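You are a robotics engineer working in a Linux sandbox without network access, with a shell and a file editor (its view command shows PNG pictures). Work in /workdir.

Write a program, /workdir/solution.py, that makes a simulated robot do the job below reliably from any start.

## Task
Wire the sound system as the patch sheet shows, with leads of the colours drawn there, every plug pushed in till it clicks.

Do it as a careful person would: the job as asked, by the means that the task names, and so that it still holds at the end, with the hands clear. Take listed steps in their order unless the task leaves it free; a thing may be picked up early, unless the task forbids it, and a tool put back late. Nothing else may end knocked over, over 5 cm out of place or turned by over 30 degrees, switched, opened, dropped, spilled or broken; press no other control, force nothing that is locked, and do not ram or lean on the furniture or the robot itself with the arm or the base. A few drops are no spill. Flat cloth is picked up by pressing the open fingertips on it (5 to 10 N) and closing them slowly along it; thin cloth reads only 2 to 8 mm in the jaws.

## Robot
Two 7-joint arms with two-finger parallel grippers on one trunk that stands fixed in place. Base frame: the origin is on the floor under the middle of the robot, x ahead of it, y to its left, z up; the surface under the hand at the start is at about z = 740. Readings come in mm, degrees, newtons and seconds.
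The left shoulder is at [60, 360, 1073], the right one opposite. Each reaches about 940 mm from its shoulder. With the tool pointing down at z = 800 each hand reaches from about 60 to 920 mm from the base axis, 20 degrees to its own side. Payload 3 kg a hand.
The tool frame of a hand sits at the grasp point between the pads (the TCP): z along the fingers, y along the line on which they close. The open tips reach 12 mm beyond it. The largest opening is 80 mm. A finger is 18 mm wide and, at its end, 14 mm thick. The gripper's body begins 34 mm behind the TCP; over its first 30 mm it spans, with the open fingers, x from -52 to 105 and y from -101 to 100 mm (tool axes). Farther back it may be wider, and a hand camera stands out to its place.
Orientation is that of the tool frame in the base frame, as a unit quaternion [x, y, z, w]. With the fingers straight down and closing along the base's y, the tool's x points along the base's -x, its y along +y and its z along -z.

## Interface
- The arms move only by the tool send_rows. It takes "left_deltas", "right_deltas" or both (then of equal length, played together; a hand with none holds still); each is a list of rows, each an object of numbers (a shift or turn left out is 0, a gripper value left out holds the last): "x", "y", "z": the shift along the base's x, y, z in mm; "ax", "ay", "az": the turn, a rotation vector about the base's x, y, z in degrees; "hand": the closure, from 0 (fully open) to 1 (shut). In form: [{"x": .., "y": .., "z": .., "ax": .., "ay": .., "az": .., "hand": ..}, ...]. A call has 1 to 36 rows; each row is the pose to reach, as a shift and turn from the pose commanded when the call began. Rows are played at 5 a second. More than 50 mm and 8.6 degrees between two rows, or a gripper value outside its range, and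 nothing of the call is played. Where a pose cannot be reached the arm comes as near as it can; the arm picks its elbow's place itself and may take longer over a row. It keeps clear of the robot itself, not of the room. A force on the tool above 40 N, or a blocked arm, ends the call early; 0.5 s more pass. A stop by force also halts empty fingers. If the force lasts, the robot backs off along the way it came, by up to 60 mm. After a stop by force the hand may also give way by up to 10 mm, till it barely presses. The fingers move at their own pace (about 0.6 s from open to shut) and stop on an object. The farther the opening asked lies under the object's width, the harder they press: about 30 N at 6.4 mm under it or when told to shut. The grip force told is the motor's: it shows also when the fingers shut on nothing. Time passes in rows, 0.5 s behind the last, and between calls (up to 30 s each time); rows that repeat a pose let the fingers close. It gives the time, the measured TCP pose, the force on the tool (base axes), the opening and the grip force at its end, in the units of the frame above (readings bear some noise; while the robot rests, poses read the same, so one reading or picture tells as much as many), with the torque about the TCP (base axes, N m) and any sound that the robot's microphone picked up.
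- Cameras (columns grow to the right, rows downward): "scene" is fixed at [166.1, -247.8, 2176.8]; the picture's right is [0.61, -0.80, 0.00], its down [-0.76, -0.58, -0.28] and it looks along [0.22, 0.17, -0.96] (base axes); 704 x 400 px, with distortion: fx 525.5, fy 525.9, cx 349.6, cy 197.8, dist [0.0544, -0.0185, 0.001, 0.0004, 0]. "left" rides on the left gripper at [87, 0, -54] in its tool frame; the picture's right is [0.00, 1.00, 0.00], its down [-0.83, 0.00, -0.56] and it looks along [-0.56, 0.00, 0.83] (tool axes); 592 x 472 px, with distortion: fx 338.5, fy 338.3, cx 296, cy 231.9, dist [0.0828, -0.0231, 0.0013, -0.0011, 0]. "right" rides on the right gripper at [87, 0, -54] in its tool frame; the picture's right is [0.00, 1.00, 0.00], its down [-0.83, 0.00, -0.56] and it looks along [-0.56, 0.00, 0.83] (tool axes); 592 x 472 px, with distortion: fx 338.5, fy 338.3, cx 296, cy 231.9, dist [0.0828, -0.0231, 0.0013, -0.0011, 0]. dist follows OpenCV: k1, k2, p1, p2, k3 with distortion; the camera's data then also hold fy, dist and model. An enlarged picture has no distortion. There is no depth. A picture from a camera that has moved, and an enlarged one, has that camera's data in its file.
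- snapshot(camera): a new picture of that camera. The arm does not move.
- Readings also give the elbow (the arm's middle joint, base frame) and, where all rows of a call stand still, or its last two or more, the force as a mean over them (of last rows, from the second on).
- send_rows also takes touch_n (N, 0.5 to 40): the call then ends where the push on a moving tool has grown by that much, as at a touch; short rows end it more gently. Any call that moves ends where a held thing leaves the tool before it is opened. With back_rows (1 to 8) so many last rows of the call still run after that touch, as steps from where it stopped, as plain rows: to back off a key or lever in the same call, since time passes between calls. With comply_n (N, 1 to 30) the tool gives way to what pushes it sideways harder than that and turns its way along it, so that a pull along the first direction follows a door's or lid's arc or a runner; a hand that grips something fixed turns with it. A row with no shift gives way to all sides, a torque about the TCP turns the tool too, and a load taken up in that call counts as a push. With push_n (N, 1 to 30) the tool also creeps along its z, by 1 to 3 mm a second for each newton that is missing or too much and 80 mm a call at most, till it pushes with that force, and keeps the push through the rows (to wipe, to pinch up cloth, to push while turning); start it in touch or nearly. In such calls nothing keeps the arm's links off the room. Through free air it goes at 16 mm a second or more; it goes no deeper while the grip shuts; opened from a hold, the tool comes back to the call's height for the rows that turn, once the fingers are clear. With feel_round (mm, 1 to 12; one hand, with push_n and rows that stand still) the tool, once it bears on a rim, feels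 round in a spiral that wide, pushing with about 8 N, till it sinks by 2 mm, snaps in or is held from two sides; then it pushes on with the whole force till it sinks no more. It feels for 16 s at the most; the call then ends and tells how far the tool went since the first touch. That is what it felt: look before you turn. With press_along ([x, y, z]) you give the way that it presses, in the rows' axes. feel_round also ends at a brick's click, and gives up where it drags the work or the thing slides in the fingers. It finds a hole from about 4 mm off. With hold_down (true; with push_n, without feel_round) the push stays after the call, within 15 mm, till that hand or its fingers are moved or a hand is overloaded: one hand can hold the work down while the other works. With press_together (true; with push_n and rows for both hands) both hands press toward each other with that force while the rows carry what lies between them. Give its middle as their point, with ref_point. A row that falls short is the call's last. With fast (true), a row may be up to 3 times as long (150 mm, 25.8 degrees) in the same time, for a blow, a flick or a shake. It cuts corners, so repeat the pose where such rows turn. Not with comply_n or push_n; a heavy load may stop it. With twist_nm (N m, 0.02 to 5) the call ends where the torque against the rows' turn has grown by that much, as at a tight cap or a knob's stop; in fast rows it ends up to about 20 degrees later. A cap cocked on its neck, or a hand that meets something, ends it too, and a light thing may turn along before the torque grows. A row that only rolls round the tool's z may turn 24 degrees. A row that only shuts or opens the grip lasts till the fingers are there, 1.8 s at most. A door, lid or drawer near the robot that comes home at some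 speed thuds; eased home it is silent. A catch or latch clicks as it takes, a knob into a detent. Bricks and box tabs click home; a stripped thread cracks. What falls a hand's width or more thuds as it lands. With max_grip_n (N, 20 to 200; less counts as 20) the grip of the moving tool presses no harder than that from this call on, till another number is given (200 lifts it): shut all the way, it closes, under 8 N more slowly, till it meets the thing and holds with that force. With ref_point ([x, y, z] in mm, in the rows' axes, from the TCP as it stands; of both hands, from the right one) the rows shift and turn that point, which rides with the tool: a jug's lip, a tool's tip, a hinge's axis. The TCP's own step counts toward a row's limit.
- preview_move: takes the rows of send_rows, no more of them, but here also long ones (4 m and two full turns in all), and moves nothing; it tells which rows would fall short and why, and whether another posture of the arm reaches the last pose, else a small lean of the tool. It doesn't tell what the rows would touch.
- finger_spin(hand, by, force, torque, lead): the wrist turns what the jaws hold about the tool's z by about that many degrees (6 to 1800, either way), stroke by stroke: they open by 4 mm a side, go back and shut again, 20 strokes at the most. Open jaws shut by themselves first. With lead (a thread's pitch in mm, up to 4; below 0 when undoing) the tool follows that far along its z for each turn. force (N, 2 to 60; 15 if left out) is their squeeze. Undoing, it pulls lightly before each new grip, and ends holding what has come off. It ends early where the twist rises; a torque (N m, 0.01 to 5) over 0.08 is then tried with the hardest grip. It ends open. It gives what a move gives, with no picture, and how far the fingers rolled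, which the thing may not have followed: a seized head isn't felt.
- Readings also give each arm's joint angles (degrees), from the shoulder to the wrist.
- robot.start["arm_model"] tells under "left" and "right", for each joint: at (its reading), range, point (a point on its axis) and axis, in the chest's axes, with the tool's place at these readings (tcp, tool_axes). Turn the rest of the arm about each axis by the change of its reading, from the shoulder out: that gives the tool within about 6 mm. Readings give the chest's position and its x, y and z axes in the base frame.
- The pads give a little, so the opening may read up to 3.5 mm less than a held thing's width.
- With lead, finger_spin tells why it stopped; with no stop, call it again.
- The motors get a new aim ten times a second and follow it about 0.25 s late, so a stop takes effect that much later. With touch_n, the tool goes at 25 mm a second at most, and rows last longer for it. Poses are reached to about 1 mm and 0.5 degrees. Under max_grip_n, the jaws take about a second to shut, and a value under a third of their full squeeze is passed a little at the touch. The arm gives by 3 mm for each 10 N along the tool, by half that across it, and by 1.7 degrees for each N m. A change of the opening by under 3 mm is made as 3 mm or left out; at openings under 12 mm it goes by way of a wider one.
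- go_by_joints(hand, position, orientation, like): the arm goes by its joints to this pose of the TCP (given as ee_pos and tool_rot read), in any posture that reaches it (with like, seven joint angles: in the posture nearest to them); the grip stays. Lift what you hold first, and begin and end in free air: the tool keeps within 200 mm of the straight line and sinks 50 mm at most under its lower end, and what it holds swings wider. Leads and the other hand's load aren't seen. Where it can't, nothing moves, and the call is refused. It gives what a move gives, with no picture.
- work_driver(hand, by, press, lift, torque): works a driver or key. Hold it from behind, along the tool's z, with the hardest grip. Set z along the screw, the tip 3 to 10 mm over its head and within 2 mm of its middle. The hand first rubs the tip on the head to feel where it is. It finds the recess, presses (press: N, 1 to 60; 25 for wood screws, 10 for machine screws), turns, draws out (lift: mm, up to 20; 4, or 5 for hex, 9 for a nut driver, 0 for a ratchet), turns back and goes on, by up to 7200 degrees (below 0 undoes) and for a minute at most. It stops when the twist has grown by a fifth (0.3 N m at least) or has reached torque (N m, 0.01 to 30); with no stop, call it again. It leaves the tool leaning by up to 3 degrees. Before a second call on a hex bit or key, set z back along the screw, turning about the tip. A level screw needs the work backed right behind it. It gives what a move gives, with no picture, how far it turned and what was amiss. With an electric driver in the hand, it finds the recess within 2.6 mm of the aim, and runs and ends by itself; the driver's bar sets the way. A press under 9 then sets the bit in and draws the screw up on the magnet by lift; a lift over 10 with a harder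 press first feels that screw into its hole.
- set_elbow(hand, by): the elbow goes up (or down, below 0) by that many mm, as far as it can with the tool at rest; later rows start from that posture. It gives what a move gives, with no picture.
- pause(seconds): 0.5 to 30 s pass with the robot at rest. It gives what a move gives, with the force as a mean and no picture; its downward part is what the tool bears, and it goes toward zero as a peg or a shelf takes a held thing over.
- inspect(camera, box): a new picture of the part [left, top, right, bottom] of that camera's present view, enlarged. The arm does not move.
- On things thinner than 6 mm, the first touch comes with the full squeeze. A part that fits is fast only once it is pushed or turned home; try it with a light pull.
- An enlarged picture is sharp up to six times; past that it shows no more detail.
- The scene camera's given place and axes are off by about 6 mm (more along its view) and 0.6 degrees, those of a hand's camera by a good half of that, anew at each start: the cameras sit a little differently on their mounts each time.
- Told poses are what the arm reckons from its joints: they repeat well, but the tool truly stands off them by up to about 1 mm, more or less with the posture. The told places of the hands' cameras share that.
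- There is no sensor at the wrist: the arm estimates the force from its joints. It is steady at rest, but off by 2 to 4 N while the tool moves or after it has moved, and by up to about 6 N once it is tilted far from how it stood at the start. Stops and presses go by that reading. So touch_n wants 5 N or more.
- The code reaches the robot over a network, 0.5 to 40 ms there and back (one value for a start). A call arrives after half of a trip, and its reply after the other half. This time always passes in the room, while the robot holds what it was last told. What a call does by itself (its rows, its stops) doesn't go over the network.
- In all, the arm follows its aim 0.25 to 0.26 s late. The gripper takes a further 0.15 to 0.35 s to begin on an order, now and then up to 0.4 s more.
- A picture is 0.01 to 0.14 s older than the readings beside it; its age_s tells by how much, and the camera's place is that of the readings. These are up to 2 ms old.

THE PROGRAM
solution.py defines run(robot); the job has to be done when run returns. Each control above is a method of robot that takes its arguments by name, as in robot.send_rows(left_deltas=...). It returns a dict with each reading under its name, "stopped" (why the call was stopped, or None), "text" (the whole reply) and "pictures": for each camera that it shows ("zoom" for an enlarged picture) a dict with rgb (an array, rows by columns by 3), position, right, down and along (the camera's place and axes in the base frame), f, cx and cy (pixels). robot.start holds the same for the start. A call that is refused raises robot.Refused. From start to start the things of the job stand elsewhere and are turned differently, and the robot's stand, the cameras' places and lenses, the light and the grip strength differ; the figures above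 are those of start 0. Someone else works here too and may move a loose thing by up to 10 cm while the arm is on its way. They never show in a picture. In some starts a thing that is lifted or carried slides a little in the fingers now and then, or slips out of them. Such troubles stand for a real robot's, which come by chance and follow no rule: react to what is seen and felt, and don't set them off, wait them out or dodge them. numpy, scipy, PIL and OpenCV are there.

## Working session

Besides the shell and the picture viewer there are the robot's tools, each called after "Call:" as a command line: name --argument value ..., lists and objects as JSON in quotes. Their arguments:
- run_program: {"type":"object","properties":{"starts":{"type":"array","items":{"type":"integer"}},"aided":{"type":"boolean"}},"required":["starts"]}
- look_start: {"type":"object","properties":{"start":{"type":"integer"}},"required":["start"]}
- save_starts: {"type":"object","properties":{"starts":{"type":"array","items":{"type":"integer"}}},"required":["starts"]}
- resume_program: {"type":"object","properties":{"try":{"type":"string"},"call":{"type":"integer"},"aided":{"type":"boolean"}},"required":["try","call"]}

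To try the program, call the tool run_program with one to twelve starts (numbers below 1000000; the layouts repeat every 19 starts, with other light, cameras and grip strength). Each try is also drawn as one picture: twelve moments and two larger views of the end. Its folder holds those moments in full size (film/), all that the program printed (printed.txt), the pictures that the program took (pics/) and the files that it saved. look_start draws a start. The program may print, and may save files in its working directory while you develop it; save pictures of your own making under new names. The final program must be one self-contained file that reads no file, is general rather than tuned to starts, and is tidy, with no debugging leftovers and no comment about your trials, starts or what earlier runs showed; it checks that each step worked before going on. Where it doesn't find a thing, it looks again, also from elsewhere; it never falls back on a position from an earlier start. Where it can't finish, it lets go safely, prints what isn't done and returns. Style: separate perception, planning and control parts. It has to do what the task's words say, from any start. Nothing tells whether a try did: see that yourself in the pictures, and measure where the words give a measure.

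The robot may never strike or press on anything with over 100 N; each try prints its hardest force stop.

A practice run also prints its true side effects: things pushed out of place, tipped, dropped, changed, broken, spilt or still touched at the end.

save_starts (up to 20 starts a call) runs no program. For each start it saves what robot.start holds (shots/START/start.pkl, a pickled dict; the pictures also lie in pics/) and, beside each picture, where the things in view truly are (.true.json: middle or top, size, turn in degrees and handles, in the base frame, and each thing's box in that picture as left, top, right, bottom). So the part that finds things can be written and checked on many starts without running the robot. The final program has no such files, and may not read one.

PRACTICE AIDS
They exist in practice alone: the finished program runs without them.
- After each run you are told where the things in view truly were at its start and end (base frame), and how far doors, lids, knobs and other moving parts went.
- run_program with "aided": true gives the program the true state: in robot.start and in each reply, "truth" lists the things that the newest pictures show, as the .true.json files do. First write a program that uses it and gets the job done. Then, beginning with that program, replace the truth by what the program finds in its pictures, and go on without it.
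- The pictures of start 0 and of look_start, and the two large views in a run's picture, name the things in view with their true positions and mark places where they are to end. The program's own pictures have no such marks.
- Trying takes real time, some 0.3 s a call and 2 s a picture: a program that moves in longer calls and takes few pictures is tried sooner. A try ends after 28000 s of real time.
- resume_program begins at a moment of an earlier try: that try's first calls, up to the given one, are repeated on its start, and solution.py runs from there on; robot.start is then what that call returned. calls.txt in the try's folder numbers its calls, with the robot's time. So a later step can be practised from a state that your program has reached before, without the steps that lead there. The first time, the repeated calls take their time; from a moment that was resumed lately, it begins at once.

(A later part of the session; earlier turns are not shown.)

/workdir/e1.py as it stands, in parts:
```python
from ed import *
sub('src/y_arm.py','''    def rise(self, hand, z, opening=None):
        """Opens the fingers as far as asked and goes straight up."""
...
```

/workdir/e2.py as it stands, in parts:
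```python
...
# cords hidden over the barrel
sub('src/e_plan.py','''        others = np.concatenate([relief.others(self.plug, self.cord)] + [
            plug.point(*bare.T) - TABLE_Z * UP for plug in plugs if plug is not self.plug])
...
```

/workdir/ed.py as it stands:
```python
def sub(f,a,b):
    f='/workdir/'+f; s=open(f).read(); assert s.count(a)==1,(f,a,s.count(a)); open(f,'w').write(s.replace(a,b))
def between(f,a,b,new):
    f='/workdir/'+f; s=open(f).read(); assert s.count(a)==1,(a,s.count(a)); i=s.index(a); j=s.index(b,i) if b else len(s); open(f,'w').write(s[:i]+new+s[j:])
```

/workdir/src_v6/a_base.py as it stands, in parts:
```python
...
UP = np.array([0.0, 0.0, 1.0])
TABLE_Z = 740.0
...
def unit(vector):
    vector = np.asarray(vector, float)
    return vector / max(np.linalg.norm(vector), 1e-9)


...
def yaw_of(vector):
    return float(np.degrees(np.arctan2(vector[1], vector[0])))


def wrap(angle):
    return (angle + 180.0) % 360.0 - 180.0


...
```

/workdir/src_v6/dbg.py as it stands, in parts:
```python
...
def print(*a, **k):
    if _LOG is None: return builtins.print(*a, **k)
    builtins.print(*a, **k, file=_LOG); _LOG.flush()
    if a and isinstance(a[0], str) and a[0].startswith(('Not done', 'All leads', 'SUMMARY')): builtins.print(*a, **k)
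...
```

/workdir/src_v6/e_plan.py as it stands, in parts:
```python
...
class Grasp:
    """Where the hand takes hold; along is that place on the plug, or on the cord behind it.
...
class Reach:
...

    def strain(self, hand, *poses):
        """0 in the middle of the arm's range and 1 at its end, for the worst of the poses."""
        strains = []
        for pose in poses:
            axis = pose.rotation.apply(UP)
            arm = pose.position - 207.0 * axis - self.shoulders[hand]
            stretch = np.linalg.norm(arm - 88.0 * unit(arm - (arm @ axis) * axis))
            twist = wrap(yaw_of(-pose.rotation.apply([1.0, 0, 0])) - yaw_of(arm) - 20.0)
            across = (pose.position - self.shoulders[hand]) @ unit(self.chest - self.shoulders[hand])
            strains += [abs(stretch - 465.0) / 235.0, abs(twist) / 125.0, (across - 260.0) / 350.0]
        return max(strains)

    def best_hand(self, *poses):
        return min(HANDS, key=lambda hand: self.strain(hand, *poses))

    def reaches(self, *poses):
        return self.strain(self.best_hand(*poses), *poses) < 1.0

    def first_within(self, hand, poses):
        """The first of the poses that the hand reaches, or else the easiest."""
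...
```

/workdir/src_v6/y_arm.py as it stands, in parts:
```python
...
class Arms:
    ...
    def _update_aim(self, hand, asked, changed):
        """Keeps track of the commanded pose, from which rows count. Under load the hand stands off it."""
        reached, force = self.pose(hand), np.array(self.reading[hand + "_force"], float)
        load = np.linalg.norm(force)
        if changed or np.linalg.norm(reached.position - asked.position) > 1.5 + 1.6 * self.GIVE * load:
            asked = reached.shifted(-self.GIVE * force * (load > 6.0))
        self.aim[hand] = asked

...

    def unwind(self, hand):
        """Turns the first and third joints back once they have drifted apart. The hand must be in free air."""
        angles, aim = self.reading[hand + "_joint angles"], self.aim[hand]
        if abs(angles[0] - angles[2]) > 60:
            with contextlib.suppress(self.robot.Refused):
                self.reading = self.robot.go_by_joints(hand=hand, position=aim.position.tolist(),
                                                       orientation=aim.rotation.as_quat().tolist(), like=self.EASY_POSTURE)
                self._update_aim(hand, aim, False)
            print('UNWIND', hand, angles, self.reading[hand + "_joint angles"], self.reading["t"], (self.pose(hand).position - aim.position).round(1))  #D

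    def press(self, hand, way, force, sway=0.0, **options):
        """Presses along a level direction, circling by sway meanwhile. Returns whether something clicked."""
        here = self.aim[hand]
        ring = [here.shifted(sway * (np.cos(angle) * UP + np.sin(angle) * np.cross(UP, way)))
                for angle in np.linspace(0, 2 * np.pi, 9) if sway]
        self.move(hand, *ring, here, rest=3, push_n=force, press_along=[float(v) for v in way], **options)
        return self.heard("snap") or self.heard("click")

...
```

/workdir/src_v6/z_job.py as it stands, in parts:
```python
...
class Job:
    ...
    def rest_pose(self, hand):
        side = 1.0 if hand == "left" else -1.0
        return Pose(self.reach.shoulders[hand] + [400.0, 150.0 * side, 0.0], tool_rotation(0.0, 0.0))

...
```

```bash
cd /workdir && cat src/z_job.py
```

```text
# ----------------------------------------------------------------------------------------------
# Control: the job
# ----------------------------------------------------------------------------------------------

CLEAR_Z = TABLE_Z + UNIT_HEIGHT + 45.0
CARRY_Z = TABLE_Z + SOCKET_HEIGHT + 36.0
PIN_LENGTH = TIP_AT - SHOULDER_AT
SEATED_OPENING = 25.0         # clears a barrel, and fits between its neighbours
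SEATED_GAP = 3.5              # a plug that seems to stand out by more isn't home
BARREL_WIDTHS = 11.0, 18.5    # what the fingers read when they hold a barrel


class Job:
    """Wires the units, one plug at a time, and decides each step from a new look."""
    ROUNDS = 3
    STEPS = 16                # for each colour in a round
    SOCKET_VIEWS = (((170, 0, 10, 260), (-330, 0, 10, 260)),        # left of the middle, yaw, tilt, distance
                    ((170, -35, 20, 200), (-300, 35, 20, 200)),
                    ((170, 30, -5, 220), (-300, -30, -5, 220)),
                    ((-60, -15, 10, 240), (-440, 15, 5, 200)),
                    ((300, -15, 5, 200), (-80, 15, 10, 240)))

    def __init__(self, robot):
        self.arms = Arms(robot)
        self.reach = Reach(robot.start)
        self.rng = np.random.default_rng(0)
        self.row = self.sheet = self.units = None
        self.tops = []            # how each unit's top looks
        self.plugged = {}         # (unit, socket): colour
        self.unclicked = set()    # the sockets whose plugs are in but haven't clicked
        self.last_seen = {}       # colour: loose plugs
        self.bias = {hand: np.zeros(3) for hand in HANDS}       # where its plugs went home, from where they were aimed
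        self.working = None       # the hand that is out over the table

    # Looking

    def rest_pose(self, hand):
        side = 1.0 if hand == "left" else -1.0
        return Pose(self.reach.shoulders[hand] + [400.0, 150.0 * side, 0.0], tool_rotation(0.0, 0.0))

    def take_turn(self, hand):
        """Sends the other hand out of the way."""
        for other in HANDS:
            if other != hand and self.working in (other, None):
                self.arms.rise(other, CLEAR_Z + 60)
                self.arms.move(other, self.rest_pose(other), opening=FULL_OPENING)
        self.working = hand

    def look_from(self, pose, hand=None):
        if hand is None:
            easy = self.working and self.reach.strain(self.working, pose) < 0.9
            hand = self.working if easy else self.reach.best_hand(pose)
        self.take_turn(hand)
        self.arms.move(hand, pose, opening=FULL_OPENING, rest=1)
        if self.arms.opening(hand) < FULL_OPENING - 3:
            self.arms.move(hand, opening=FULL_OPENING)
        if pose.position[2] > TABLE_Z + 280:
            self.arms.unwind(hand)
        return self.arms.look(hand)

    def look_with_both(self, poses):
        self.working = None
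        self.arms.follow({hand: [pose] for hand, pose in zip(HANDS, poses)}, opening=FULL_OPENING, rest=1)
        return [self.arms.look(hand) for hand in HANDS]

    def socket_place(self, label):
        return self.units[label[0]].socket(label[1])

    def find_row(self):
        for ahead, left in ((560, 80), (620, 180), (520, -20)):
            self.row = find_row(self.look_with_both(
                [viewing_pose(np.array([ahead, left + side, TABLE_Z]), 0, -22, 430) for side in (210, -210)]))
            if self.row:
                return True
        return False

    def read_sheet(self):
        for left, tilt, distance in ((-110, 25, 470), (-20, 20, 500), (-190, 28, 450), (-110, 15, 520)):
            view = self.look_from(viewing_pose(self.row.point(left, -200, 150), self.row.yaw, tilt, distance))
            box = sheet_box(view)
            readings = [read_sheet(view), box and read_sheet(self.arms.look(self.working, box))]
            print('sheet', box, readings)  #D
            self.sheet = readings[1] or readings[0]
            if self.sheet:
                return True
        return False

    def find_sockets(self):
        """Finds every socket and, from the same pictures, how the cameras sit on the hands."""
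        sightings = []
        for shift in (0, 50, -50):
            for places in self.SOCKET_VIEWS:
                views = self.look_with_both([
                    viewing_pose(self.row.point(left + shift, 0, SOCKET_HEIGHT), self.row.yaw + yaw, tilt, distance)
                    for left, yaw, tilt, distance in places])
                sightings += [(hand, view, *ring) for hand, view in zip(HANDS, views)
                              for ring in find_rings(view, self.row, TABLE_Z + SOCKET_HEIGHT)]
            labels = sightings and group_sockets(np.array([s[3] for s in sightings]), self.row, self.sheet.counts)
            if labels:
                mounts, units, misfit = adjust([sightings[k] + (label,) for k, label in labels.items()],
                                               self.sheet.counts, self.row)
                print('adjust', len(sightings), len(labels), misfit, mounts, *units, sep='\n  ')  #D
                if misfit < 1.0:
                    self.arms.mount, self.units = mounts, units
                    widest = max(units, key=lambda box: box.count)
                    self.row = widest.front()
                    return True
        return False

    def look_down_on(self, box, distance=290):
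        return self.look_from(viewing_pose(box.middle - 30 * heading(box.yaw), box.yaw, -24, distance))

    def learn_table(self):
        """Notes how far the table reaches, and what the units look like from above."""
        view = self.look_from(viewing_pose(self.row.point(0, 170), self.row.yaw, -25, 420))
        self.row.depth = table_depth(view, self.row)
        self.tops = [unit_top(self.look_down_on(box), box) for box in self.units]
        print('DEPTH', self.row.depth)  #D

    def track_unit(self, number):
        """Follows a unit, which is loose, to where it stands now. Gives a near view of it from above."""
        for distance in (290, 290, 400, 290):
            box = self.units[number]
            view = self.look_down_on(box, distance)
            found = find_top(view, box, self.tops[number])
            self.units[number] = found or box
            if not found or np.linalg.norm(found.middle - box.middle) > 2.5: print('TRACK', number, found and (found.middle - box.middle, found.yaw - box.yaw))  #D
            if found and distance < 300 and np.linalg.norm(found.middle - box.middle) < 30:
                break
        return view

    def locate(self, label, hand=None):
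        """Measures a socket anew. Returns whether it was seen, and so is empty."""
        number, index = label
        for attempt, yaw in enumerate((0, 0, 25, -25)):
            if attempt == 1:
                self.track_unit(number)
            box = self.units[number]
            view = self.look_from(viewing_pose(box.socket(index), box.yaw + yaw, 8, 215), hand)
            places = [place for _, place in find_rings(view, box.front(), box.middle[2], range(-20, 21, 10))]
            free = [k for k in range(box.count) if (number, k) not in self.plugged or k == index]
            moved, seen = refit_unit(box, places, free)
            print('locate', label, sorted(seen), (moved.socket(index) - box.socket(index)).round(1), round(moved.yaw, 1))  #D
            if index in seen and (attempt or np.linalg.norm(moved.middle - box.middle) < 6):
                self.units[number] = moved
                return True
        return False

    def map_of(self, view, middle, size):
        return map_table(view, self.sheet.hues, self.row, self.units, middle, size, 1.0)

    def scan(self, colour, count, begun):
        """Finds the count unfinished leads of a colour; begun are the sockets that hold one end of such a lead.

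        Gives the leads, and for those sockets their leads with the loose plug first.
        """
        before = self.last_seen.get(colour, [])
        sockets = begun if before else [end for link in self.open_links(colour) for end in link.ends]
        marks = [self.row.left(place) for place in [plug.position for plug in before] + list(map(self.socket_place, sockets))]
        middle, best = (min(marks) + max(marks)) / 2, (-np.inf, [], {})
        for shift, back in ((0, 150), (-110, 200), (110, 200), (-260, 170), (260, 170)):
            view = self.look_from(viewing_pose(self.row.point(middle + shift, back), self.row.yaw, -25, 420))
            table = self.map_of(view, self.row.point(middle + shift, 220, LYING_HEIGHT), (480, 800))
            seated = {label: table.as_seen(seated_plug(self.units[label[0]], label[1], colour))
                      for label, tint in self.plugged.items() if tint == colour}
            loose = [plug for plug in table.find_plugs(colour) if not any(map(plug.overlaps, seated.values()))]
            anchors = {label: seated[label] for label in begun}
            certainty, leads = sort_out(table, list(anchors.values()), loose[:2 * count + 1], count, before)
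            DBG.scan(self, view, colour, begun, list(anchors.values()) + loose, leads, certainty)  #D
            if certainty > best[0]:
                best = certainty, leads, anchors
            if certainty > 5.0:
                break
        _, leads, anchors = best
        self.last_seen[colour] = [plug for lead in leads for plug in lead.plugs if plug not in anchors.values()]
        return leads, {label: lead.reversed() if lead.plugs[0] is anchor else lead
                       for label, anchor in anchors.items() for lead in leads if anchor in lead.plugs}

    def survey(self, lead, hand):
        """Three nearer looks at the lead's first plug and what is round it."""
        plug = lead.plugs[0]
        inward = max(self.row.before(plug.point(-35)) + 60 - self.row.depth, 0.0) * heading(self.row.yaw)
        target = plug.point(-35) + inward
        sides = [[viewing_pose(target, self.row.yaw + side * yaw, tilt, 320)
                  for yaw, tilt in ((45, 0), (60, 0), (75, 0), (60, -10), (75, -12))] for side in (1, -1)]
        poses = [self.reach.first_within(hand, poses) for poses in sides] + [viewing_pose(target, self.row.yaw, -29, 320)]
        views = [self.look_from(pose, hand) for pose in poses]
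        DBG.close(self, views, lead)  #D
        relief = Relief([self.map_of(view, plug.point(-55) + inward, (400, 400)) for view in views])
        return Surroundings(relief, lead, self.row, self.units, self.plugged)

    def measure_seats(self, labels):
        """How far the plugs in these sockets are from where they should be; None for those that don't show."""
        shifts = {}
        for number in sorted({number for number, _ in labels}):
            view = self.track_unit(number)
            DBG.save('seat', dict(DBG.state(self, view), number=number))  #D
            shifts.update({label: seat_shift(view, self.sheet.hues, self.units[number], label[1], self.plugged[label])
                           for label in labels if label[0] == number})
        shifts and print('SEATS', {k: v if v is None else v[:2].round(1).tolist() for k, v in shifts.items()})  #D
        return shifts

    # Handling

    def take(self, hand, grasp, widths):
        """Goes down, closes the fingers and tells whether they hold something of such a width."""
        self.take_turn(hand)
        pose = grasp.pose()
        self.arms.move(hand, pose.shifted(grasp.gate + (CLEAR_Z - pose.position[2]) * UP),
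                       opening=0.0 if grasp.hover else grasp.opening, rest=1)
        width = 0.0
        if self.slide_in(hand, grasp) and self.arms.come_down(hand, pose, grasp.opening):
            width = self.arms.grip(hand)
        if widths[0] < width < widths[1]:
            return True
        print('MISSED', self.arms.opening(hand), (self.arms.pose(hand).position - pose.position).round(1))  #D
        self.let_go(hand, max(grasp.opening, width + 9))
        return False

    def let_go(self, hand, opening):
        near_units = self.row.before(self.arms.pose(hand).position) < 200
        self.arms.withdraw(hand, opening, heading(self.row.yaw), 0.2 * near_units, self.sheet.hues)

    def slide_in(self, hand, grasp):
        """Comes in by the grasp's gate, if it has one, and opens the fingers. Returns whether the way was free."""
        if not grasp.hover:
            return True
        over = grasp.pose().shifted((TABLE_Z + grasp.hover + FINGERTIP - grasp.position[2]) * UP)
        return (self.arms.come_down(hand, over.shifted(grasp.gate)) and self.arms.move(hand, over, stride=5.0, touch_n=12.0)
                and self.arms.move(hand, opening=grasp.opening))

    def fetch(self, near, anchor):
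        """Draws a plug that can't be taken where it lies into the open. Returns whether there was a way."""
        plan = near.fetch_plan(self.reach, anchor, self.rng)
        print('FETCH', plan and (plan[0], 'to', plan[1].position.round(), 'lift', round(plan[2]), 'cost', round(near.cost), 'turn', near.turn, near.pred.round()))  #D
        if plan is None:
            return False
        grasp, goal, lift = plan
        hand = self.reach.best_hand(grasp.pose(), goal)
        if self.take(hand, grasp, (1.5, 7.5)):
            way = [Pose(np.r_[pose.position[:2], TABLE_Z + lift + FINGERTIP], pose.rotation) for pose in (grasp.pose(), goal)]
            if self.arms.move(hand, *way, stride=5.0, touch_n=12.0):
                self.arms.come_down(hand, goal)
            self.let_go(hand, LOOSE_OPENING)
        return True

    def holds_barrel(self, hand):
        return BARREL_WIDTHS[0] < self.arms.opening(hand) < BARREL_WIDTHS[1]

    def home_pose(self, hand, label, grasp):
        """Where the hand is once the plug that it holds is home."""
        box = self.units[label[0]]
        height = grasp.position[2] - TABLE_Z - BARREL_RADIUS
        position = box.socket(label[1]) - (SHOULDER_AT - grasp.along) * heading(box.yaw) + height * UP
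        return Pose(position + self.bias[hand], tool_rotation(box.yaw, grasp.tilt))

    def carry(self, hand, grasp, home, way):
        """Lifts the plug over the others and brings it before its socket. Returns whether it got there."""
        free = grasp.pose().shifted(grasp.gate + 4 * UP)
        if grasp.gate.any():
            self.arms.move(hand, grasp.pose().shifted(4 * UP), free, stride=5.0, touch_n=12.0)
        back = max(TIP_AT + 26 - self.row.before(free.position), 0.0)
        lifted = free.shifted((CARRY_Z - free.position[2]) * UP - back * way)
        above = home.shifted((CARRY_Z - home.position[2]) * UP - (PIN_LENGTH + 22) * way)
        legs = (free.shifted(2 * UP - min(back, 6) * way), lifted, above), (home.shifted(-(PIN_LENGTH + 5) * way),)
        return self.holds_barrel(hand) and all(
            self.arms.move(hand, *leg, stride=15.0, rest=1, touch_n=12.0) and self.holds_barrel(hand) for leg in legs)

    def find_hole(self, hand, home, way):
        """Feels for the hole and pushes. Tells whether the plug may be in, and whether it clicked."""
        def gap():
            return (home.position - self.arms.pose(hand).position) @ way

        for radius in (4.0, 9.0):
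            if self.arms.press(hand, way, 25.0, feel_round=radius):
                miss = self.arms.pose(hand).position - home.position
                self.bias[hand] = np.clip(self.bias[hand] + 0.5 * np.clip(miss - (miss @ way) * way, -2, 2), -2.5, 2.5)
                return True, True
            clicked = gap() < PIN_LENGTH - 7 and self.work_home(hand, way)
            if clicked or gap() < 5 or not self.holds_barrel(hand):
                return True, clicked
            self.draw_back(hand, way, PIN_LENGTH + 5 - gap())
            self.arms.move(hand, home.shifted(-(PIN_LENGTH + 5) * way))
        return False, False

    def draw_back(self, hand, way, length):
        self.arms.move(hand, Pose(self.arms.pose(hand).position - length * way, self.arms.aim[hand].rotation), stride=4.0)

    def work_home(self, hand, way):
        """Pushes a plug whose pin is in, with a growing sway that frees it where it jams, till it clicks."""
        return any(self.holds_barrel(hand) and self.arms.press(hand, way, 24.0, sway) for sway in (1.5, 2.5, 3.5))

    def lay_down(self, hand, grasp, way):
        """Lays the plug down at the grasp's gate, or as far behind it as leaves room before the units."""
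        self.draw_back(hand, way, 15.0)
        self.arms.rise(hand, CARRY_Z)
        place = Pose(np.r_[(grasp.position + grasp.gate)[:2], BARREL_GRIP_Z + 1], grasp.pose().rotation)
        place = place.shifted(-max(125 - self.row.before(place.position), 0.0) * way)
        self.arms.move(hand, place.shifted((CARRY_Z - place.position[2]) * UP), stride=30.0)
        self.arms.come_down(hand, place)
        self.let_go(hand, grasp.opening)

    def plug_in(self, hand, grasp, label, colour):
        if not self.locate(label, hand) or not self.take(hand, grasp, BARREL_WIDTHS):
            return
        grasp.position = np.r_[grasp.position[:2], self.arms.pose(hand).position[2]]
        home, way = self.home_pose(hand, label, grasp), heading(self.units[label[0]].yaw)
        inside = clicked = False
        if self.carry(hand, grasp, home, way):
            DBG.held(self, hand, grasp, label)  #D
            inside, clicked = self.find_hole(hand, home, way)
        print('PUSH', label, inside, clicked, (self.arms.pose(hand).position - home.position).round(1), self.bias[hand])  #D
        if inside:
            self.plugged[label] = colour
            moved = np.linalg.norm(self.arms.pose(hand).position - home.position) > 6.0
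            self.let_go(hand, SEATED_OPENING)
            if not clicked:
                self.unclicked.add(label)
                self.check_seats([label])
            elif moved:
                self.track_unit(label[0])
        elif self.holds_barrel(hand):
            self.lay_down(hand, grasp, way)
        else:
            self.let_go(hand, SEATED_OPENING)

    def free_socket(self, label):
        del self.plugged[label]
        self.unclicked.discard(label)

    def gap(self, label, shift):
        """How far a plug with this shift stands out of its socket."""
        return -shift @ heading(self.units[label[0]].yaw)

    def reseat(self, label, shift, give_up):
        """Grips a plug that is in a socket and pushes it home, or else draws it out. Returns whether it was there."""
        way = heading(self.units[label[0]].yaw)
        gap = self.gap(label, shift)
        grasp = Grasp(BARREL_GRIP_Z * UP, self.units[label[0]].yaw, 12.0, SEATED_OPENING, -5.0)
        hand = self.reach.best_hand(self.home_pose(HANDS[0], label, grasp))
        grasp.position = self.home_pose(hand, label, grasp).position + shift - 0.1 * max(gap, 0.0) * UP
        if not self.take(hand, grasp, BARREL_WIDTHS):
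            return False
        clicked = not give_up and (self.arms.press(hand, way, 24.0) or self.work_home(hand, way))
        gap -= (self.arms.pose(hand).position - grasp.position) @ way
        print('RESEAT', label, gap, give_up, clicked, (self.arms.pose(hand).position - grasp.position).round(1))  #D
        if clicked:
            self.unclicked.discard(label)
        elif give_up or gap > 6 or label in self.unclicked:
            self.draw_back(hand, way, PIN_LENGTH + 8 - max(gap, 0.0))
            if gap < SEATED_GAP and label not in self.unclicked and not self.arms.heard("pop"):
                self.arms.press(hand, way, 24.0)        # the unit came along, and goes back
            elif self.holds_barrel(hand):
                self.free_socket(label)
                self.lay_down(hand, grasp, way)
                return True
            else:
                self.unclicked.add(label)
        self.let_go(hand, SEATED_OPENING)
        return True

    def check_seats(self, labels):
        """Sees to the plugs that aren't home and frees the sockets that have lost theirs. Gives those still amiss."""
        def amiss(label, shift):
            return shift is None or label in self.unclicked or self.gap(label, shift) > SEATED_GAP

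        unsure = []
        for label in [label for label, shift in self.measure_seats(labels).items() if amiss(label, shift)]:
            for attempt in range(4):
                shift = self.measure_seats([label])[label]
                if not amiss(label, shift):
                    break
                there = shift is not None and (attempt == 3 or self.reseat(label, shift, self.gap(label, shift) > 15))
                if not there and self.locate(label):
                    self.free_socket(label)
                if label not in self.plugged:
                    break
            else:
                unsure.append(label)
        return unsure

    # The order of the work

    def open_links(self, colour):
        return [link for link in self.sheet.links
                if link.colour == colour and not all(end in self.plugged for end in link.ends)]

    def choices(self, colour, stuck):
        """Looks at the leads of a colour. Gives the plugs that may come next, each as its lead, socket and anchor."""
        links = self.open_links(colour)
        missing = {end: other for link in links for end, other in (link.ends, link.ends[::-1]) if end in self.plugged}
        leads, begun = self.scan(colour, len(links), list(missing))
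        if missing:
            return [(lead, missing[end], self.socket_place(end) - 70 * heading(self.row.yaw)) for end, lead in begun.items()]
        links = [link for link in self.sheet.links if link.colour == colour]
        places = {end: self.socket_place(end) for link in links for end in link.ends}
        places.update({label: self.socket_place(label) for label in self.plugged})
        options = first_plugs(leads, links, places, self.plugged, self.row)
        return [(lead, label, None) for cost, lead, label in options if stuck > 2 or cost < options[0][0] + 1.5]

    def step(self, colour, choices, stuck):
        """Takes a plug a step nearer to its socket. The longer the work has been stuck, the less choosy this is."""
        blocked = []
        for lead, label, anchor in choices:
            plug, partner = lead.plugs
            if stuck <= 2 and any(partner is other for other, _, _ in blocked):
                continue
            guess = Grasp(np.r_[plug.position[:2], BARREL_GRIP_Z], plug.yaw, 12.0, 0.0)
            hand = self.reach.best_hand(guess.pose(), self.home_pose(HANDS[0], label, guess))
            print('STEP', colour, label, hand, plug.position.round(), round(plug.yaw), round(self.reach.strain(hand, guess.pose(), self.home_pose(hand, label, guess)), 2), 'stuck', stuck)  #D
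            near = self.survey(lead, hand)
            grasp, area = near.barrel_grasp(
                lambda grasp: self.reach.strain(hand, grasp.pose(), self.home_pose(hand, label, grasp)) < 1.05)
            print('GRASP', area, near.lies_flat, (near.plug.position - plug.position).round(1), round(near.plug.yaw - plug.yaw), round(near.plug.score, 2), grasp and round(wrap(grasp.yaw - near.plug.yaw)), grasp)  #D
            if area <= 8.0 + 30.0 * max(stuck - 1, 0):
                return self.plug_in(hand, grasp, label, colour)
            blocked.append((plug, near, anchor))
        any(self.fetch(near, anchor) for _, near, anchor in blocked)

    def wire(self, colour):
        """Wires the leads of a colour. A lead whose second plug shows but can't be had is drawn out and begun anew."""
        stuck = 0
        for _ in range(self.STEPS):
            links, count = self.open_links(colour), len(self.plugged)
            if not links:
                break
            choices = self.choices(colour, stuck)
            begun = [end for link in links for end in link.ends if end in self.plugged]
            if stuck > 2 and not choices:
                break
            if stuck >= 6 and begun and all(lead.plugs[0].score > 0 for lead, _, _ in choices):
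                self.track_unit(begun[0][0])
                self.reseat(begun[0], np.zeros(3), True)
                stuck = 0
                continue
            self.step(colour, choices, stuck)
            stuck = 0 if len(self.plugged) > count else stuck + 1
            if stuck % 3 == 2:
                self.check_seats([label for label, tint in self.plugged.items() if tint == colour])

    def span(self, colour):
        return max(np.linalg.norm(np.subtract(*map(self.socket_place, link.ends)))
                   for link in self.sheet.links if link.colour == colour)

    def faults(self, unsure):
        """What isn't done, in words; unsure are the sockets whose plugs didn't show to be home."""
        if self.sheet is None:
            return ["nothing is wired"]
        faults = {end: "has no plug" for link in self.sheet.links for end in link.ends if end not in self.plugged}
        faults.update({label: "may not have its plug home" for label in [*unsure, *self.unclicked]})
        return [f"socket {index + 1} of unit {number + 1} {fault}" for (number, index), fault in sorted(faults.items())]

    def run(self):
        """Gives a list of what isn't done."""
        if not self.find_row():
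            return ["the units were not found, so nothing is wired"]
        if not self.read_sheet():
            return ["the patch sheet could not be read, so nothing is wired"]
        if not self.find_sockets():
            return ["the sockets were not found, so nothing is wired"]
        self.learn_table()
        for _ in range(self.ROUNDS):
            for colour in sorted(range(len(self.sheet.hues)), key=self.span):
                self.wire(colour)
            unsure = self.check_seats(list(self.plugged))
            if not self.faults([]):
                break
        DBG.end(self)  #D
        return self.faults(unsure)

    def stand_clear(self):
        for hand in HANDS:
            if self.arms.pose(hand).position[2] < CLEAR_Z + 20:
                self.let_go(hand, max(self.arms.opening(hand), SEATED_OPENING))
        self.arms.follow({hand: [self.rest_pose(hand)] for hand in HANDS}, opening=FULL_OPENING)


def run(robot):
    job = Job(robot)
    try:
        try:
            undone = job.run()
        except (robot.Refused, ArithmeticError, LookupError, ValueError, cv2.error) as error:
            undone = [f"the work broke off ({error!r})"] + job.faults([])
            import traceback; print('TRACEBACK', traceback.format_exc())  #D
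        job.stand_clear()
    except Snagged as snag:
        undone = [f"{snag}, which stays where it is"] + job.faults([])
    print("Not done: " + "; ".join(undone) if undone else "All leads are wired.")
    DBG.finish()  #D
```

```bash
cd /workdir && cat t16.py && python3 t16.py | tail -40; sed -n 1,255p src/a_base.py
```

```text
import re,glob,numpy as np
# calls in which the hand fell short without a stop, and wrist states
for f in sorted(glob.glob('runs/01[369]_*/log.txt')+glob.glob('runs/02[67]_*/log.txt')):
    n=0;j5=0;first=None
    for l in open(f):
        m=re.match(r'   t(\S+) (.) n\d+ \[(.*?)\] e\[(.*?)\] r\[(.*?)\].* j\[(.*?)\]',l)
        if not m: continue
        e=np.array(m[4].split(),float); j=np.array(m[6].split(','),float)
        j5=max(j5,abs(j[4]))
        if np.linalg.norm(e)>8 and 'stopped' not in l and 'push_n' not in l:
            n+=1; first=first or (m[1],m[2],m[3],m[4],m[6])
    if n or j5>100: print(f[5:-8],n,j5,first)
013_start101 11 76.0 ('365.3', 'r', ' 260.8 -176.2  957.8', '  2.9 -13.6   2.2', '65, -49, -32, 174, -28, 56, 119')
013_start103 0 117.0 None
013_start96 0 134.0 None
016_start101 0 110.0 None
016_start107 0 121.0 None
016_start108 3 54.0 ('656.2', 'r', ' 610.1 -395.5  822. ', ' 2.  11.9 -1.1', '-21, 25, 15, 134, -19, 10, 8')
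016_start110 3 110.0 ('506.5', 'r', ' 314.8 -456.3  889.1', ' -0.3 -30.1   6.9', '18, -43, -60, 174, -60, 46, 77')
016_start112 1 68.0 ('581.2', 'l', ' 612.7 -166.   975.9', '-24.9  18.4  -6. ', '31, 69, 36, 27, -19, 105, 35')
016_start113 4 25.0 ('359.1', 'r', '719.1 -19.2 986.9', '-15.8 -28.4   4.6', '22, 63, 4, 28, 6, 109, 25')
016_start115 0 133.0 None
019_start120 0 110.0 None
019_start121 1 116.0 ('764.2', 'r', ' 461.4  134.4 1028.2', ' 11.6 -55.   -4.4', '164, -64, -92, 93, -44, 92, 76')
019_start122 0 114.0 None
019_start124 0 108.0 None
019_start126 0 114.0 None
026_start131 1 72.0 ('671.4', 'l', ' 613.5 -165.1  975.9', '-24.3  17.5  -5.8', '32, 67, 27, 28, -12, 104, 34')
026_start132 3 46.0 ('48.7', 'r', '715.9 -20.5 986.9', '-13.2 -25.    3.5', '23, 67, 0, 22, 10, 112, 25')
026_start134 0 134.0 None
027_start139 0 102.0 None
027_start140 1 112.0 ('771.0', 'r', ' 461.5  133.8 1028.2', ' 11.1 -54.8  -4.6', '164, -65, -91, 93, -46, 93, 76')
027_start141 0 117.0 None
027_start143 0 110.0 None
027_start145 5 164.0 ('284.6', 'l', '361.2 306.4 995. ', ' -0.8   0.3 -80.2', '-78, 8, 93, 144, 164, -33, -165')
027_start155 2 120.0 ('888.5', 'r', ' 362.9 -339.4  995. ', '  -1.     0.5 -147.4', '70, 28, -80, 152, -120, -33, 120')
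"""Wires the sound system as its patch sheet shows.

Perception reads the sheet and finds the sockets, the plugs and the cords with the hand cameras.
Planning picks the next plug and a grasp that meets nothing else. Control picks the plug up, pushes
it in till it clicks and checks each step. Lengths are in mm and angles in degrees, in the base
frame unless said otherwise.
"""
import contextlib
import itertools
from dataclasses import dataclass, field, replace

import cv2
import numpy as np
from scipy import ndimage, optimize
from scipy.spatial import cKDTree
from scipy.spatial.transform import Rotation

HANDS = ("left", "right")
UP = np.array([0.0, 0.0, 1.0])
TABLE_Z = 740.0
CAMERA_IN_TOOL = np.array([87.0, 0.0, -54.0])
CAMERA_LEAN = 34.0            # between the hand camera's line of sight and the fingers
FINGER_DEPTH = 100.0          # how far the fingertips are before that camera
FULL_OPENING = 80.0

UNIT_HEIGHT = 87.0
SOCKET_HEIGHT = 46.0
SOCKET_PITCH = 45.0
UNIT_MARGIN = 34.0            # from a unit's outer socket to its side

BARREL_RADIUS = 8.0
BARREL_HALF = 15.0            # places on a plug are counted from the barrel's middle, toward the tip
SHOULDER_AT = 19.0
TIP_AT = 49.0
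BOOT_END_AT = -25.0
PIN_RADIUS = 3.2
CORD_RADIUS = 2.5
CORD_LENGTH = 418.0
LYING_HEIGHT = 6.5            # at which plugs and cords on the table are mapped


# ----------------------------------------------------------------------------------------------
# Geometry
# ----------------------------------------------------------------------------------------------

def unit(vector):
    vector = np.asarray(vector, float)
    return vector / max(np.linalg.norm(vector), 1e-9)


def heading(yaw):
    """The level direction at this angle from the base's x."""
    return np.array([np.cos(np.radians(yaw)), np.sin(np.radians(yaw)), 0.0])


def yaw_of(vector):
    return float(np.degrees(np.arctan2(vector[1], vector[0])))


def wrap(angle):
    return (angle + 180.0) % 360.0 - 180.0


def grid(along, across):
    return np.stack(np.meshgrid(along, across), -1).reshape(-1, 2)


def local(points, origin, yaw):
    """Level points as (along, across) from a place and heading."""
    offsets = np.asarray(points)[..., :2] - origin[:2]
    return offsets @ heading(yaw)[:2], offsets @ heading(yaw + 90)[:2]


def path_length(path):
    return float(np.linalg.norm(np.diff(path, axis=0), axis=1).sum())


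def resampled(path, spacing):
    lengths = np.r_[0, np.cumsum(np.linalg.norm(np.diff(path, axis=0), axis=1))]
    return np.stack([np.interp(np.arange(0, lengths[-1] + 1e-6, spacing), lengths, column) for column in path.T], -1)


def beside(path, offsets):
    """For each point of a path, the points that lie so far to its left."""
    normals = np.gradient(path, axis=0)
    normals[:, :2], normals[:, 2:] = normals[:, 1::-1] * [-1, 1], 0
    return path[:, None] + offsets[:, None] * (normals / np.linalg.norm(normals + 1e-9, axis=1, keepdims=True))[:, None]


def turning(path):
    """By how much a path turns to the left in all."""
    steps = np.diff(path, axis=0)
    angles = np.unwrap(np.arctan2(steps[:, 1], steps[:, 0]))
    return float(np.degrees(angles[-1] - angles[0]))


def tool_rotation(yaw, tilt):
    """Fingers down and leaning by tilt toward the heading yaw, with the camera behind them."""
    return Rotation.from_euler("ZY", [yaw, 180.0 - tilt], degrees=True)


@dataclass
class Pose:
    position: np.ndarray
    rotation: Rotation

    def shifted(self, shift):
        return Pose(self.position + shift, self.rotation)

    def to_base(self, points):
        return self.position + self.rotation.apply(np.array(points, float))

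    def to_tool(self, points):
        return self.rotation.inv().apply(np.asarray(points, float) - self.position)


def viewing_pose(target, yaw, tilt, distance):
    """The tool pose whose camera has the target in the middle of its picture."""
    rotation = tool_rotation(yaw, tilt)
    lean = np.radians(tilt + CAMERA_LEAN)
    sight = np.sin(lean) * heading(yaw) - np.cos(lean) * UP
    return Pose(target - distance * sight - rotation.apply(CAMERA_IN_TOOL), rotation)


@dataclass
class Row:
    """The line on the table along which the units' fronts stand."""
    origin: np.ndarray
    yaw: float
    depth: float = np.inf     # of the table before it

    def point(self, left, before=0.0, up=0.0):
        return self.origin + left * heading(self.yaw + 90) - before * heading(self.yaw) + up * UP

    def left(self, points):
        return (np.asarray(points)[..., :2] - self.origin[:2]) @ heading(self.yaw + 90)[:2]

    def before(self, points):
        return (self.origin[:2] - np.asarray(points)[..., :2]) @ heading(self.yaw)[:2]


@dataclass
class Unit:
    """A box with a level row of sockets in its front, counted from the left."""
    middle: np.ndarray        # of the row of sockets
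    yaw: float                # the way into them
    count: int
    pitch: float

    def socket(self, index):
        return self.middle + ((self.count - 1) / 2 - index) * self.pitch * heading(self.yaw + 90)

    def front(self):
        return Row(np.r_[self.middle[:2], TABLE_Z], self.yaw)

    def half_width(self):
        return (self.count - 1) / 2 * self.pitch + UNIT_MARGIN


# ----------------------------------------------------------------------------------------------
# Perception: cameras
# ----------------------------------------------------------------------------------------------

class View:
    """A picture with its camera model; mount corrects the camera's told place (shift, turn)."""

    def __init__(self, picture, mount=None):
        self.picture = picture
        self.rgb = np.ascontiguousarray(picture["rgb"], dtype=np.uint8)
        u, _, vt = np.linalg.svd(np.array([picture[k] for k in ("right", "down", "along")], float))
        self.told_axes = u @ vt
        self.told_position = np.array(picture["position"], float)
        self.matrix = np.array([[picture["f"], 0, picture["cx"]],
                                [0, picture.get("fy", picture["f"]), picture["cy"]], [0, 0, 1.0]])
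        self.distortion = np.array(picture.get("dist", np.zeros(5)), float)
        self.set_mount(np.zeros(6) if mount is None else mount)

    def set_mount(self, mount):
        self.position = self.told_position + mount[:3] @ self.told_axes
        self.axes = Rotation.from_rotvec(mount[3:], degrees=True).as_matrix() @ self.told_axes

    def project(self, points):
        """Pixels of the points; those far out of sight get a place outside the picture."""
        local = (np.asarray(points, float) - self.position) @ self.axes.T
        depth = np.maximum(local[..., 2], 1e-3)
        x, y = (np.clip(local[..., k] / depth, -1.3, 1.3) for k in (0, 1))
        k1, k2, p1, p2, k3 = self.distortion
        r2 = x * x + y * y
        gain = 1 + r2 * (k1 + r2 * (k2 + r2 * k3))
        bent = (x * gain + 2 * p1 * x * y + p2 * (r2 + 2 * x * x),
                y * gain + 2 * p2 * x * y + p1 * (r2 + 2 * y * y))
        return np.stack([self.matrix[k, k] * bent[k] + self.matrix[k, 2] for k in (0, 1)], -1)

    def rays(self, pixels):
        flat = cv2.undistortPoints(np.array(pixels, float).reshape(-1, 1, 2), self.matrix, self.distortion)
        return np.c_[flat[:, 0], np.ones(len(flat))] @ self.axes

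    def on_plane(self, pixels, point, normal):
        rays = self.rays(pixels)
        return self.position + rays * (((point - self.position) @ normal) / (rays @ normal))[:, None]

    def at_height(self, points, z):
        """Slides points along their lines of sight to the height z."""
        rays = np.asarray(points, float) - self.position
        return self.position + rays * ((z - self.position[2]) / rays[..., 2])[..., None]

    def flatten(self, corner, down, across, shape):
        """The picture as it lies on a plane, and which of its cells the camera sees."""
        rows, columns = np.indices(shape)
        points = corner + rows[..., None] * down + columns[..., None] * across
        pixels = self.project(points).astype(np.float32)
        image = cv2.remap(self.rgb, pixels[..., 0], pixels[..., 1], cv2.INTER_LINEAR)
        height, width = self.rgb.shape[:2]
        seen = ((pixels >= 1) & (pixels <= [width - 2, height - 2])).all(-1)
        return image, seen & ~self.behind_fingers(points)

    def behind_fingers(self, points):
        """Whether the wide open fingers may hide the points."""
        local = (points - self.position) @ self.told_axes.T
        shift = (self.position - self.told_position) @ self.told_axes.T
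        x, y = ((local[..., k] / local[..., 2] * (FINGER_DEPTH - shift[2]) + shift[k]) / FINGER_DEPTH for k in (0, 1))
        return (np.abs(x) > 0.31) & (y > 0.255 + np.maximum(0.0, 0.62 * (np.abs(x) - 0.62)))

    def box_around(self, points):
        pixels = self.project(points)
        height, width = self.rgb.shape[:2]
        low = np.clip(np.floor(pixels.min(0)), 0, [width - 20, height - 20])
        high = np.clip(np.ceil(pixels.max(0)), low + 20, [width, height])
        return [int(v) for v in (*low, *high)]


def hsv(rgb):
    """Hue in degrees, saturation and value of a picture that runs from 0 to about 1."""
    return cv2.split(cv2.cvtColor(np.asarray(rgb, np.float32), cv2.COLOR_RGB2HSV))


def balanced(rgb, where):
    """The picture scaled so that the pale surface that fills most of where comes out white."""
    pixels = rgb[where].astype(np.float32)
    pixels = pixels[pixels.sum(1) >= np.percentile(pixels.sum(1), 55)] if len(pixels) else np.full((1, 3), 255.0)
    return rgb.astype(np.float32) / np.maximum(np.median(pixels, 0), 20).astype(np.float32)


def blue_mask(image):
    hue, saturation, value = hsv(cv2.GaussianBlur(image, (0, 0), 1.0))
    return (np.abs(wrap(hue - 224)) < 16) & (saturation > 0.52) & (value > 0.3)


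def sample(image, rows, columns):
    """The picture's values between its pixels."""
    shape = np.shape(rows)
    places = [np.asarray(a, np.float32).reshape(-1, shape[-1]) for a in (columns, rows)]
    return cv2.remap(image, *places, cv2.INTER_LINEAR).reshape(shape + image.shape[2:])
```

```bash
cd /workdir && cat > t18.py <<'E'
# level stretch of all low commanded poses
import re,glob,numpy as np
from scipy.spatial.transform import Rotation
rows=[]
for f in sorted(glob.glob('runs/019_*/log.txt')+glob.glob('runs/02[67]_*/log.txt')):
    hand=None
    for l in open(f):
        m=re.match(r'STEP \d+ \(.*?\) (\w+)',l)
        if m: hand=m[1]
        if l.startswith('GRASP') and 'Grasp(' in l:
            m=re.search(r'position=array\(\[(.*?)\]\), yaw=(?:np.float64\()?([-\d.e]+)\)?, tilt=(\d+)',l)
            p=np.array(m[1].split(','),float); R=Rotation.from_euler('ZY',[float(m[2]),180-float(m[3])],degrees=True)
            ax=R.apply([0,0,1.]); sh=np.array([60,360 if hand=='left' else -360,1073.])
            arm=p-207*ax-sh
            def st(arm):
                v=arm-(arm@ax)*ax
                return np.linalg.norm(arm-88*v/np.linalg.norm(v))
            s=[st(arm+[0,0,dz]) for dz in np.arange(0,125,10)]
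            rows.append((min(s),s[0],f[5:-8],hand,p.round(),round(float(m[2])),l.split()[1]))
rows.sort(key=lambda r:r[0])
print(len(rows))
for r in rows[:25]: print(round(r[0]),round(r[1]),*r[2:])
E
python3 t18.py; grep -n "t26[0-9]\.\|t27[0-9]\.\|t28[0-9]\.\|t29[0-9]\.\|t30[0-9]\." runs/027_start145/log.txt | cut -c1-190 | head -24
```

```text
483
202 242 026_start134 left [389. 335. 754.] -13 0
228 263 019_start122 left [402. 269. 754.] -35 0
229 265 027_start141 left [403. 266. 754.] -35 0
238 273 027_start140 right [ 406. -239.  754.] 23 0
239 273 019_start121 right [ 406. -238.  754.] 23 0
239 274 019_start126 left [421. 291. 754.] -20 0
242 273 027_start155 right [ 407. -274.  754.] 60 0
243 278 027_start143 left [427. 423. 754.] 8 2
245 279 019_start124 left [427. 422. 754.] -5 4
248 282 027_start145 left [427. 276. 754.] -21 0
251 284 019_start120 left [410. 218. 754.] -4 0
252 281 027_start139 left [416. 315. 754.] 53 0
253 286 027_start145 right [ 438. -396.  754.] 10 0
253 286 019_start126 right [ 439. -396.  754.] 10 0
254 277 019_start118 right [ 384. -272.  754.] -79 0
264 296 019_start121 left [435. 245. 754.] -19 0
264 296 027_start140 left [435. 244. 754.] -19 0
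270 300 027_start145 left [440. 255. 754.] 12 42
273 303 026_start130 right [ 449. -449.  754.] 5 0
273 300 026_start131 left [439. 408. 754.] -49 0
275 304 027_start155 right [ 414. -180.  754.] -5 0
275 303 026_start134 left [450. 389. 754.] 49 0
275 304 027_start143 left [429. 500. 754.] 58 0
276 297 026_start128 right [ 373. -198.  754.] -75 0
277 307 026_start130 right [ 446. -237.  754.] 5 0
136:   t263.8 l n6 [401.  266.9 872. ] e[-0.4 -0.1  0. ] r[ 0.   0.2 -0.1] F[0.3, -1.6, -0.3] w13.9 j[14, -9, 2, 167, 1, 18, 1]  
137:   t264.8 l n2 [401.  266.9 807.5] e[-0.9  0.2  0.6] r[ 0.   0.2 -0.1] F[0.4, -1.1, -1.8] w13.9 j[13, 6, 1, 166, -3, 4, 4]  
138:   t267.9 l n13 [401.  266.9 757.5] e[-0.5 -0.3 -0.1] r[ 0.   0.2 -0.1] F[-0.3, 0.2, -0.5] w13.9 j[16, 19, -1, 163, -4, -6, 5] {'touch_n': 9.0} 
139:   t269.0 l n1 [401.  266.9 757.5] e[-0.5 -0.3 -0.1] r[ 0.   0.1 -0.1] F[-0.4, 0.2, -0.4] w3.6 j[16, 19, -1, 163, -4, -6, 5]  
140:   t272.4 l n14 [360.9 306.9 766.5] e[ 0.4 -0.1  0. ] r[ 0.   0.2 -0.1] F[-0.8, -0.1, -0.9] w3.6 j[11, 15, -3, 171, -7, -10, 1] {'touch_n': 12.0} 
141:   t273.9 l n5 [360.9 306.9 756.6] e[ 0.3 -0.5  0.2] r[ 0.   0.1 -0.1] F[-1.8, -3.2, -0.2] w3.6 j[11, 18, -3, 170, -6, -12, 1] {'touch_n': 9.0} 
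142:   t275.1 l n1 [361.2 306.4 756.8] e[0.  0.1 0. ] r[ 0.  0. -0.] F[-1.9, -3.2, -0.6] w31.7 j[11, 18, -3, 170, -6, -12, 1]  
143:   t279.9 l n6 [361.2 306.4 816.8] e[-0.4 -0.1 -0.4] r[ 0.  0. -0.] F[-3.0, -2.5, -1.9] w31.7 j[-40, 24, 63, 152, 119, -25, -115] {'touch_n': 7.0} 
144:   t284.6 l n18 [361.2 306.4 995. ] e[ -0.8   0.3 -80.2] r[ 0.  -0.6 -0.1] F[-1.5, -1.1, -2.9] w49.7 j[-78, 8, 93, 144, 164, -33, -165] {'touch_n': 7.0} ['left hand out of reach, approac
145:   t285.8 l n6 [567.1 300.8 986.9] e[-204.5    5.6  -72.3] r[ -3.2 -28.4 -13.6] F[-0.8, -0.6, -2.5] w79.7 j[-76, 9, 91, 144, 163, -33, -165]  ['left hand out of reach, approached as far 
150:   t287.9 l n9 [566.4  66.2 986.9] e[-200.4  236.9  -72.3] r[ -3.1 -28.4 -13.2] F[-1.1, -0.3, -1.6] w79.7 j[-72, 9, 88, 143, 163, -33, -163]  ['left hand out of reach, approached as far 
153:   t290.3 l n8 [566.4  66.2 986.9] e[-197.5  234.   -72.2] r[ -2.9 -28.8 -13.2] F[-2.4, -0.2, -2.4] w79.7 j[-69, 9, 86, 143, 162, -33, -162]  ['left hand out of reach, approached as far 
156:   t292.4 l n9 [ 547.3   66.2 1095.2] e[-177.8  232.4 -179.8] r[ -2.9 -28.8 -13.1] F[-0.8, 0.5, -1.7] w79.7 j[-69, 9, 86, 143, 162, -33, -162]  ['left hand out of reach, approached as fa
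160:   t300.3 l n8 [566.4  66.2 986.9] e[-0.1 -0.2 -0.1] r[ 0.  -0.1  0.2] F[0.7, -0.6, -0.6] w79.7 j[-14, 33, 49, 96, -11, 82, 38]  
164:   t303.7 l n7 [ 429.3  278.6 1069.1] e[-0.8  0.1 -0. ] r[-0.3 -0.2  0.2] F[-1.9, -0.7, -1.4] w79.7 j[-39, -20, 45, 131, 15, 89, -2]  
```

```bash
cd /workdir && cat > /tmp/e.py <<'E'
import sys; sys.path.insert(0,'/workdir')
from ed import *
between('src/e_plan.py','    def strain(self, hand, *poses):','    def best_hand','''    def strain(self, hand, *poses):
        """0 in the middle of the arm's range and 1 at its end, for the worst of the poses.

        From a low pose the wrist has to rise past the shoulder, and so comes nearer to it.
        """
        def stretch(arm, axis):
            return np.linalg.norm(arm - 88.0 * unit(arm - (arm @ axis) * axis))

        strains = []
        for pose in poses:
            axis = pose.rotation.apply(UP)
            arm = pose.position - 207.0 * axis - self.shoulders[hand]
            twist = wrap(yaw_of(-pose.rotation.apply([1.0, 0, 0])) - yaw_of(arm) - 20.0)
            across = (pose.position - self.shoulders[hand]) @ unit(self.chest - self.shoulders[hand])
            strains += [(stretch(arm, axis) - 465.0) / 235.0, (465.0 - stretch(arm - min(arm[2], 0.0) * UP, axis)) / 250.0,
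                        abs(twist) / 125.0, (across - 260.0) / 350.0]
        return max(strains)

''')
between('src/y_arm.py','    def unwind(self, hand):','    def press','''    def drifted(self, hand):
        """Whether the first and third joints have turned far against each other."""
        angles = self.reading[hand + "_joint angles"]
        return abs(angles[0] - angles[2]) > 60

    def wrist_flipped(self, hand):
        return abs(self.reading[hand + "_joint angles"][4]) > 100

    def unwind(self, hand, pose):
        """Goes to a pose by the joints, into an easy posture. The hand must be in free air."""
        print('UNWIND', hand, self.reading[hand + "_joint angles"], self.reading["t"], self.pose(hand).position)  #D
        with contextlib.suppress(self.robot.Refused):
            self.reading = self.robot.go_by_joints(hand=hand, position=pose.position.tolist(),
                                                   orientation=pose.rotation.as_quat().tolist(), like=self.EASY_POSTURE)
            self._update_aim(hand, pose, False)
            print('   ->', self.reading[hand + "_joint angles"], (self.pose(hand).position - pose.position).round(1))  #D

''')
sub('src/z_job.py','''        if pose.position[2] > TABLE_Z + 280:
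            self.arms.unwind(hand)
''','''        if pose.position[2] > TABLE_Z + 280 and self.arms.drifted(hand):
            self.arms.unwind(hand, self.arms.aim[hand])
''')
sub('src/z_job.py','''0.2 * near_units, self.sheet.hues)
''','''0.2 * near_units, self.sheet.hues)
        if self.arms.wrist_flipped(hand):
            self.arms.unwind(hand, self.rest_pose(hand))
''')
E
python3 /tmp/e.py; cat ed.py; sed -n 30,62p src/e_plan.py; cat mkrel.py; cat t_exp.py; grep -n "t27[0-9]\.\|t28[0-9]\." runs/027_start145/calls.txt | head; head -3 runs/027_start145/calls.txt | cut -c1-200
```

```text
def sub(f,a,b):
    f='/workdir/'+f; s=open(f).read(); assert s.count(a)==1,(f,a,s.count(a)); open(f,'w').write(s.replace(a,b))
def between(f,a,b,new):
    f='/workdir/'+f; s=open(f).read(); assert s.count(a)==1,(a,s.count(a)); i=s.index(a); j=s.index(b,i) if b else len(s); open(f,'w').write(s[:i]+new+s[j:])
        return Pose(self.position, tool_rotation(self.yaw, self.tilt))


class Reach:
    """Which poses the arms reach with ease."""

    def __init__(self, start):
        self.chest, axes = np.array(start["chest position"]), np.array(start["chest axes"])
        self.shoulders = {hand: self.chest + np.array(start["arm_model"][hand]["point"][1]) @ axes for hand in HANDS}

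    def strain(self, hand, *poses):
        """0 in the middle of the arm's range and 1 at its end, for the worst of the poses.

        From a low pose the wrist has to rise past the shoulder, and so comes nearer to it.
        """
        def stretch(arm, axis):
            return np.linalg.norm(arm - 88.0 * unit(arm - (arm @ axis) * axis))

        strains = []
        for pose in poses:
            axis = pose.rotation.apply(UP)
            arm = pose.position - 207.0 * axis - self.shoulders[hand]
            twist = wrap(yaw_of(-pose.rotation.apply([1.0, 0, 0])) - yaw_of(arm) - 20.0)
            across = (pose.position - self.shoulders[hand]) @ unit(self.chest - self.shoulders[hand])
            strains += [(stretch(arm, axis) - 465.0) / 235.0, (465.0 - stretch(arm - min(arm[2], 0.0) * UP, axis)) / 250.0,
                        abs(twist) / 125.0, (across - 260.0) / 350.0]
        return max(strains)

    def best_hand(self, *poses):
        return min(HANDS, key=lambda hand: self.strain(hand, *poses))

    def reaches(self, *poses):
        return self.strain(self.best_hand(*poses), *poses) < 1.0
import sys,subprocess
z=sys.argv[1]
open('t_exp.py','w').write(f'''

def run(robot):
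    arms = Arms(robot)
    hand = min(HANDS, key=lambda h: arms.pose(h).position[2])
    p = arms.pose(hand)
    if {z}: arms.come_down(hand, Pose(np.r_[p.position[:2], {z}], p.rotation))
    arms.withdraw(hand, 32.0, heading(0), 0.2 * (p.position[0] > 440), [140., 48., 277.])
    arms.move(hand, viewing_pose(np.r_[p.position[:2], TABLE_Z], 0, -25, 420), opening=80)
    cv2.imwrite("x_end.png", arms.look(hand).rgb[:, :, ::-1])
    for l in open("log.txt"): builtins.print(l[:150].rstrip())
''')
subprocess.run(['python3','build.py','t_exp.py'])


def run(robot):
    arms = Arms(robot)
    hand = min(HANDS, key=lambda h: arms.pose(h).position[2])
    p = arms.pose(hand)
    if 0: arms.come_down(hand, Pose(np.r_[p.position[:2], 0], p.rotation))
    arms.withdraw(hand, 32.0, heading(0), 0.2 * (p.position[0] > 440), [140., 48., 277.])
    arms.move(hand, viewing_pose(np.r_[p.position[:2], TABLE_Z], 0, -25, 420), opening=80)
    cv2.imwrite("x_end.png", arms.look(hand).rgb[:, :, ::-1])
    for l in open("log.txt"): builtins.print(l[:40].rstrip(), l[-25:].rstrip()) if "thud" in l or l[3] != "t" else 0
1 1.4 s send_rows
2 1.4 s snapshot
3 1.5 s snapshot
```

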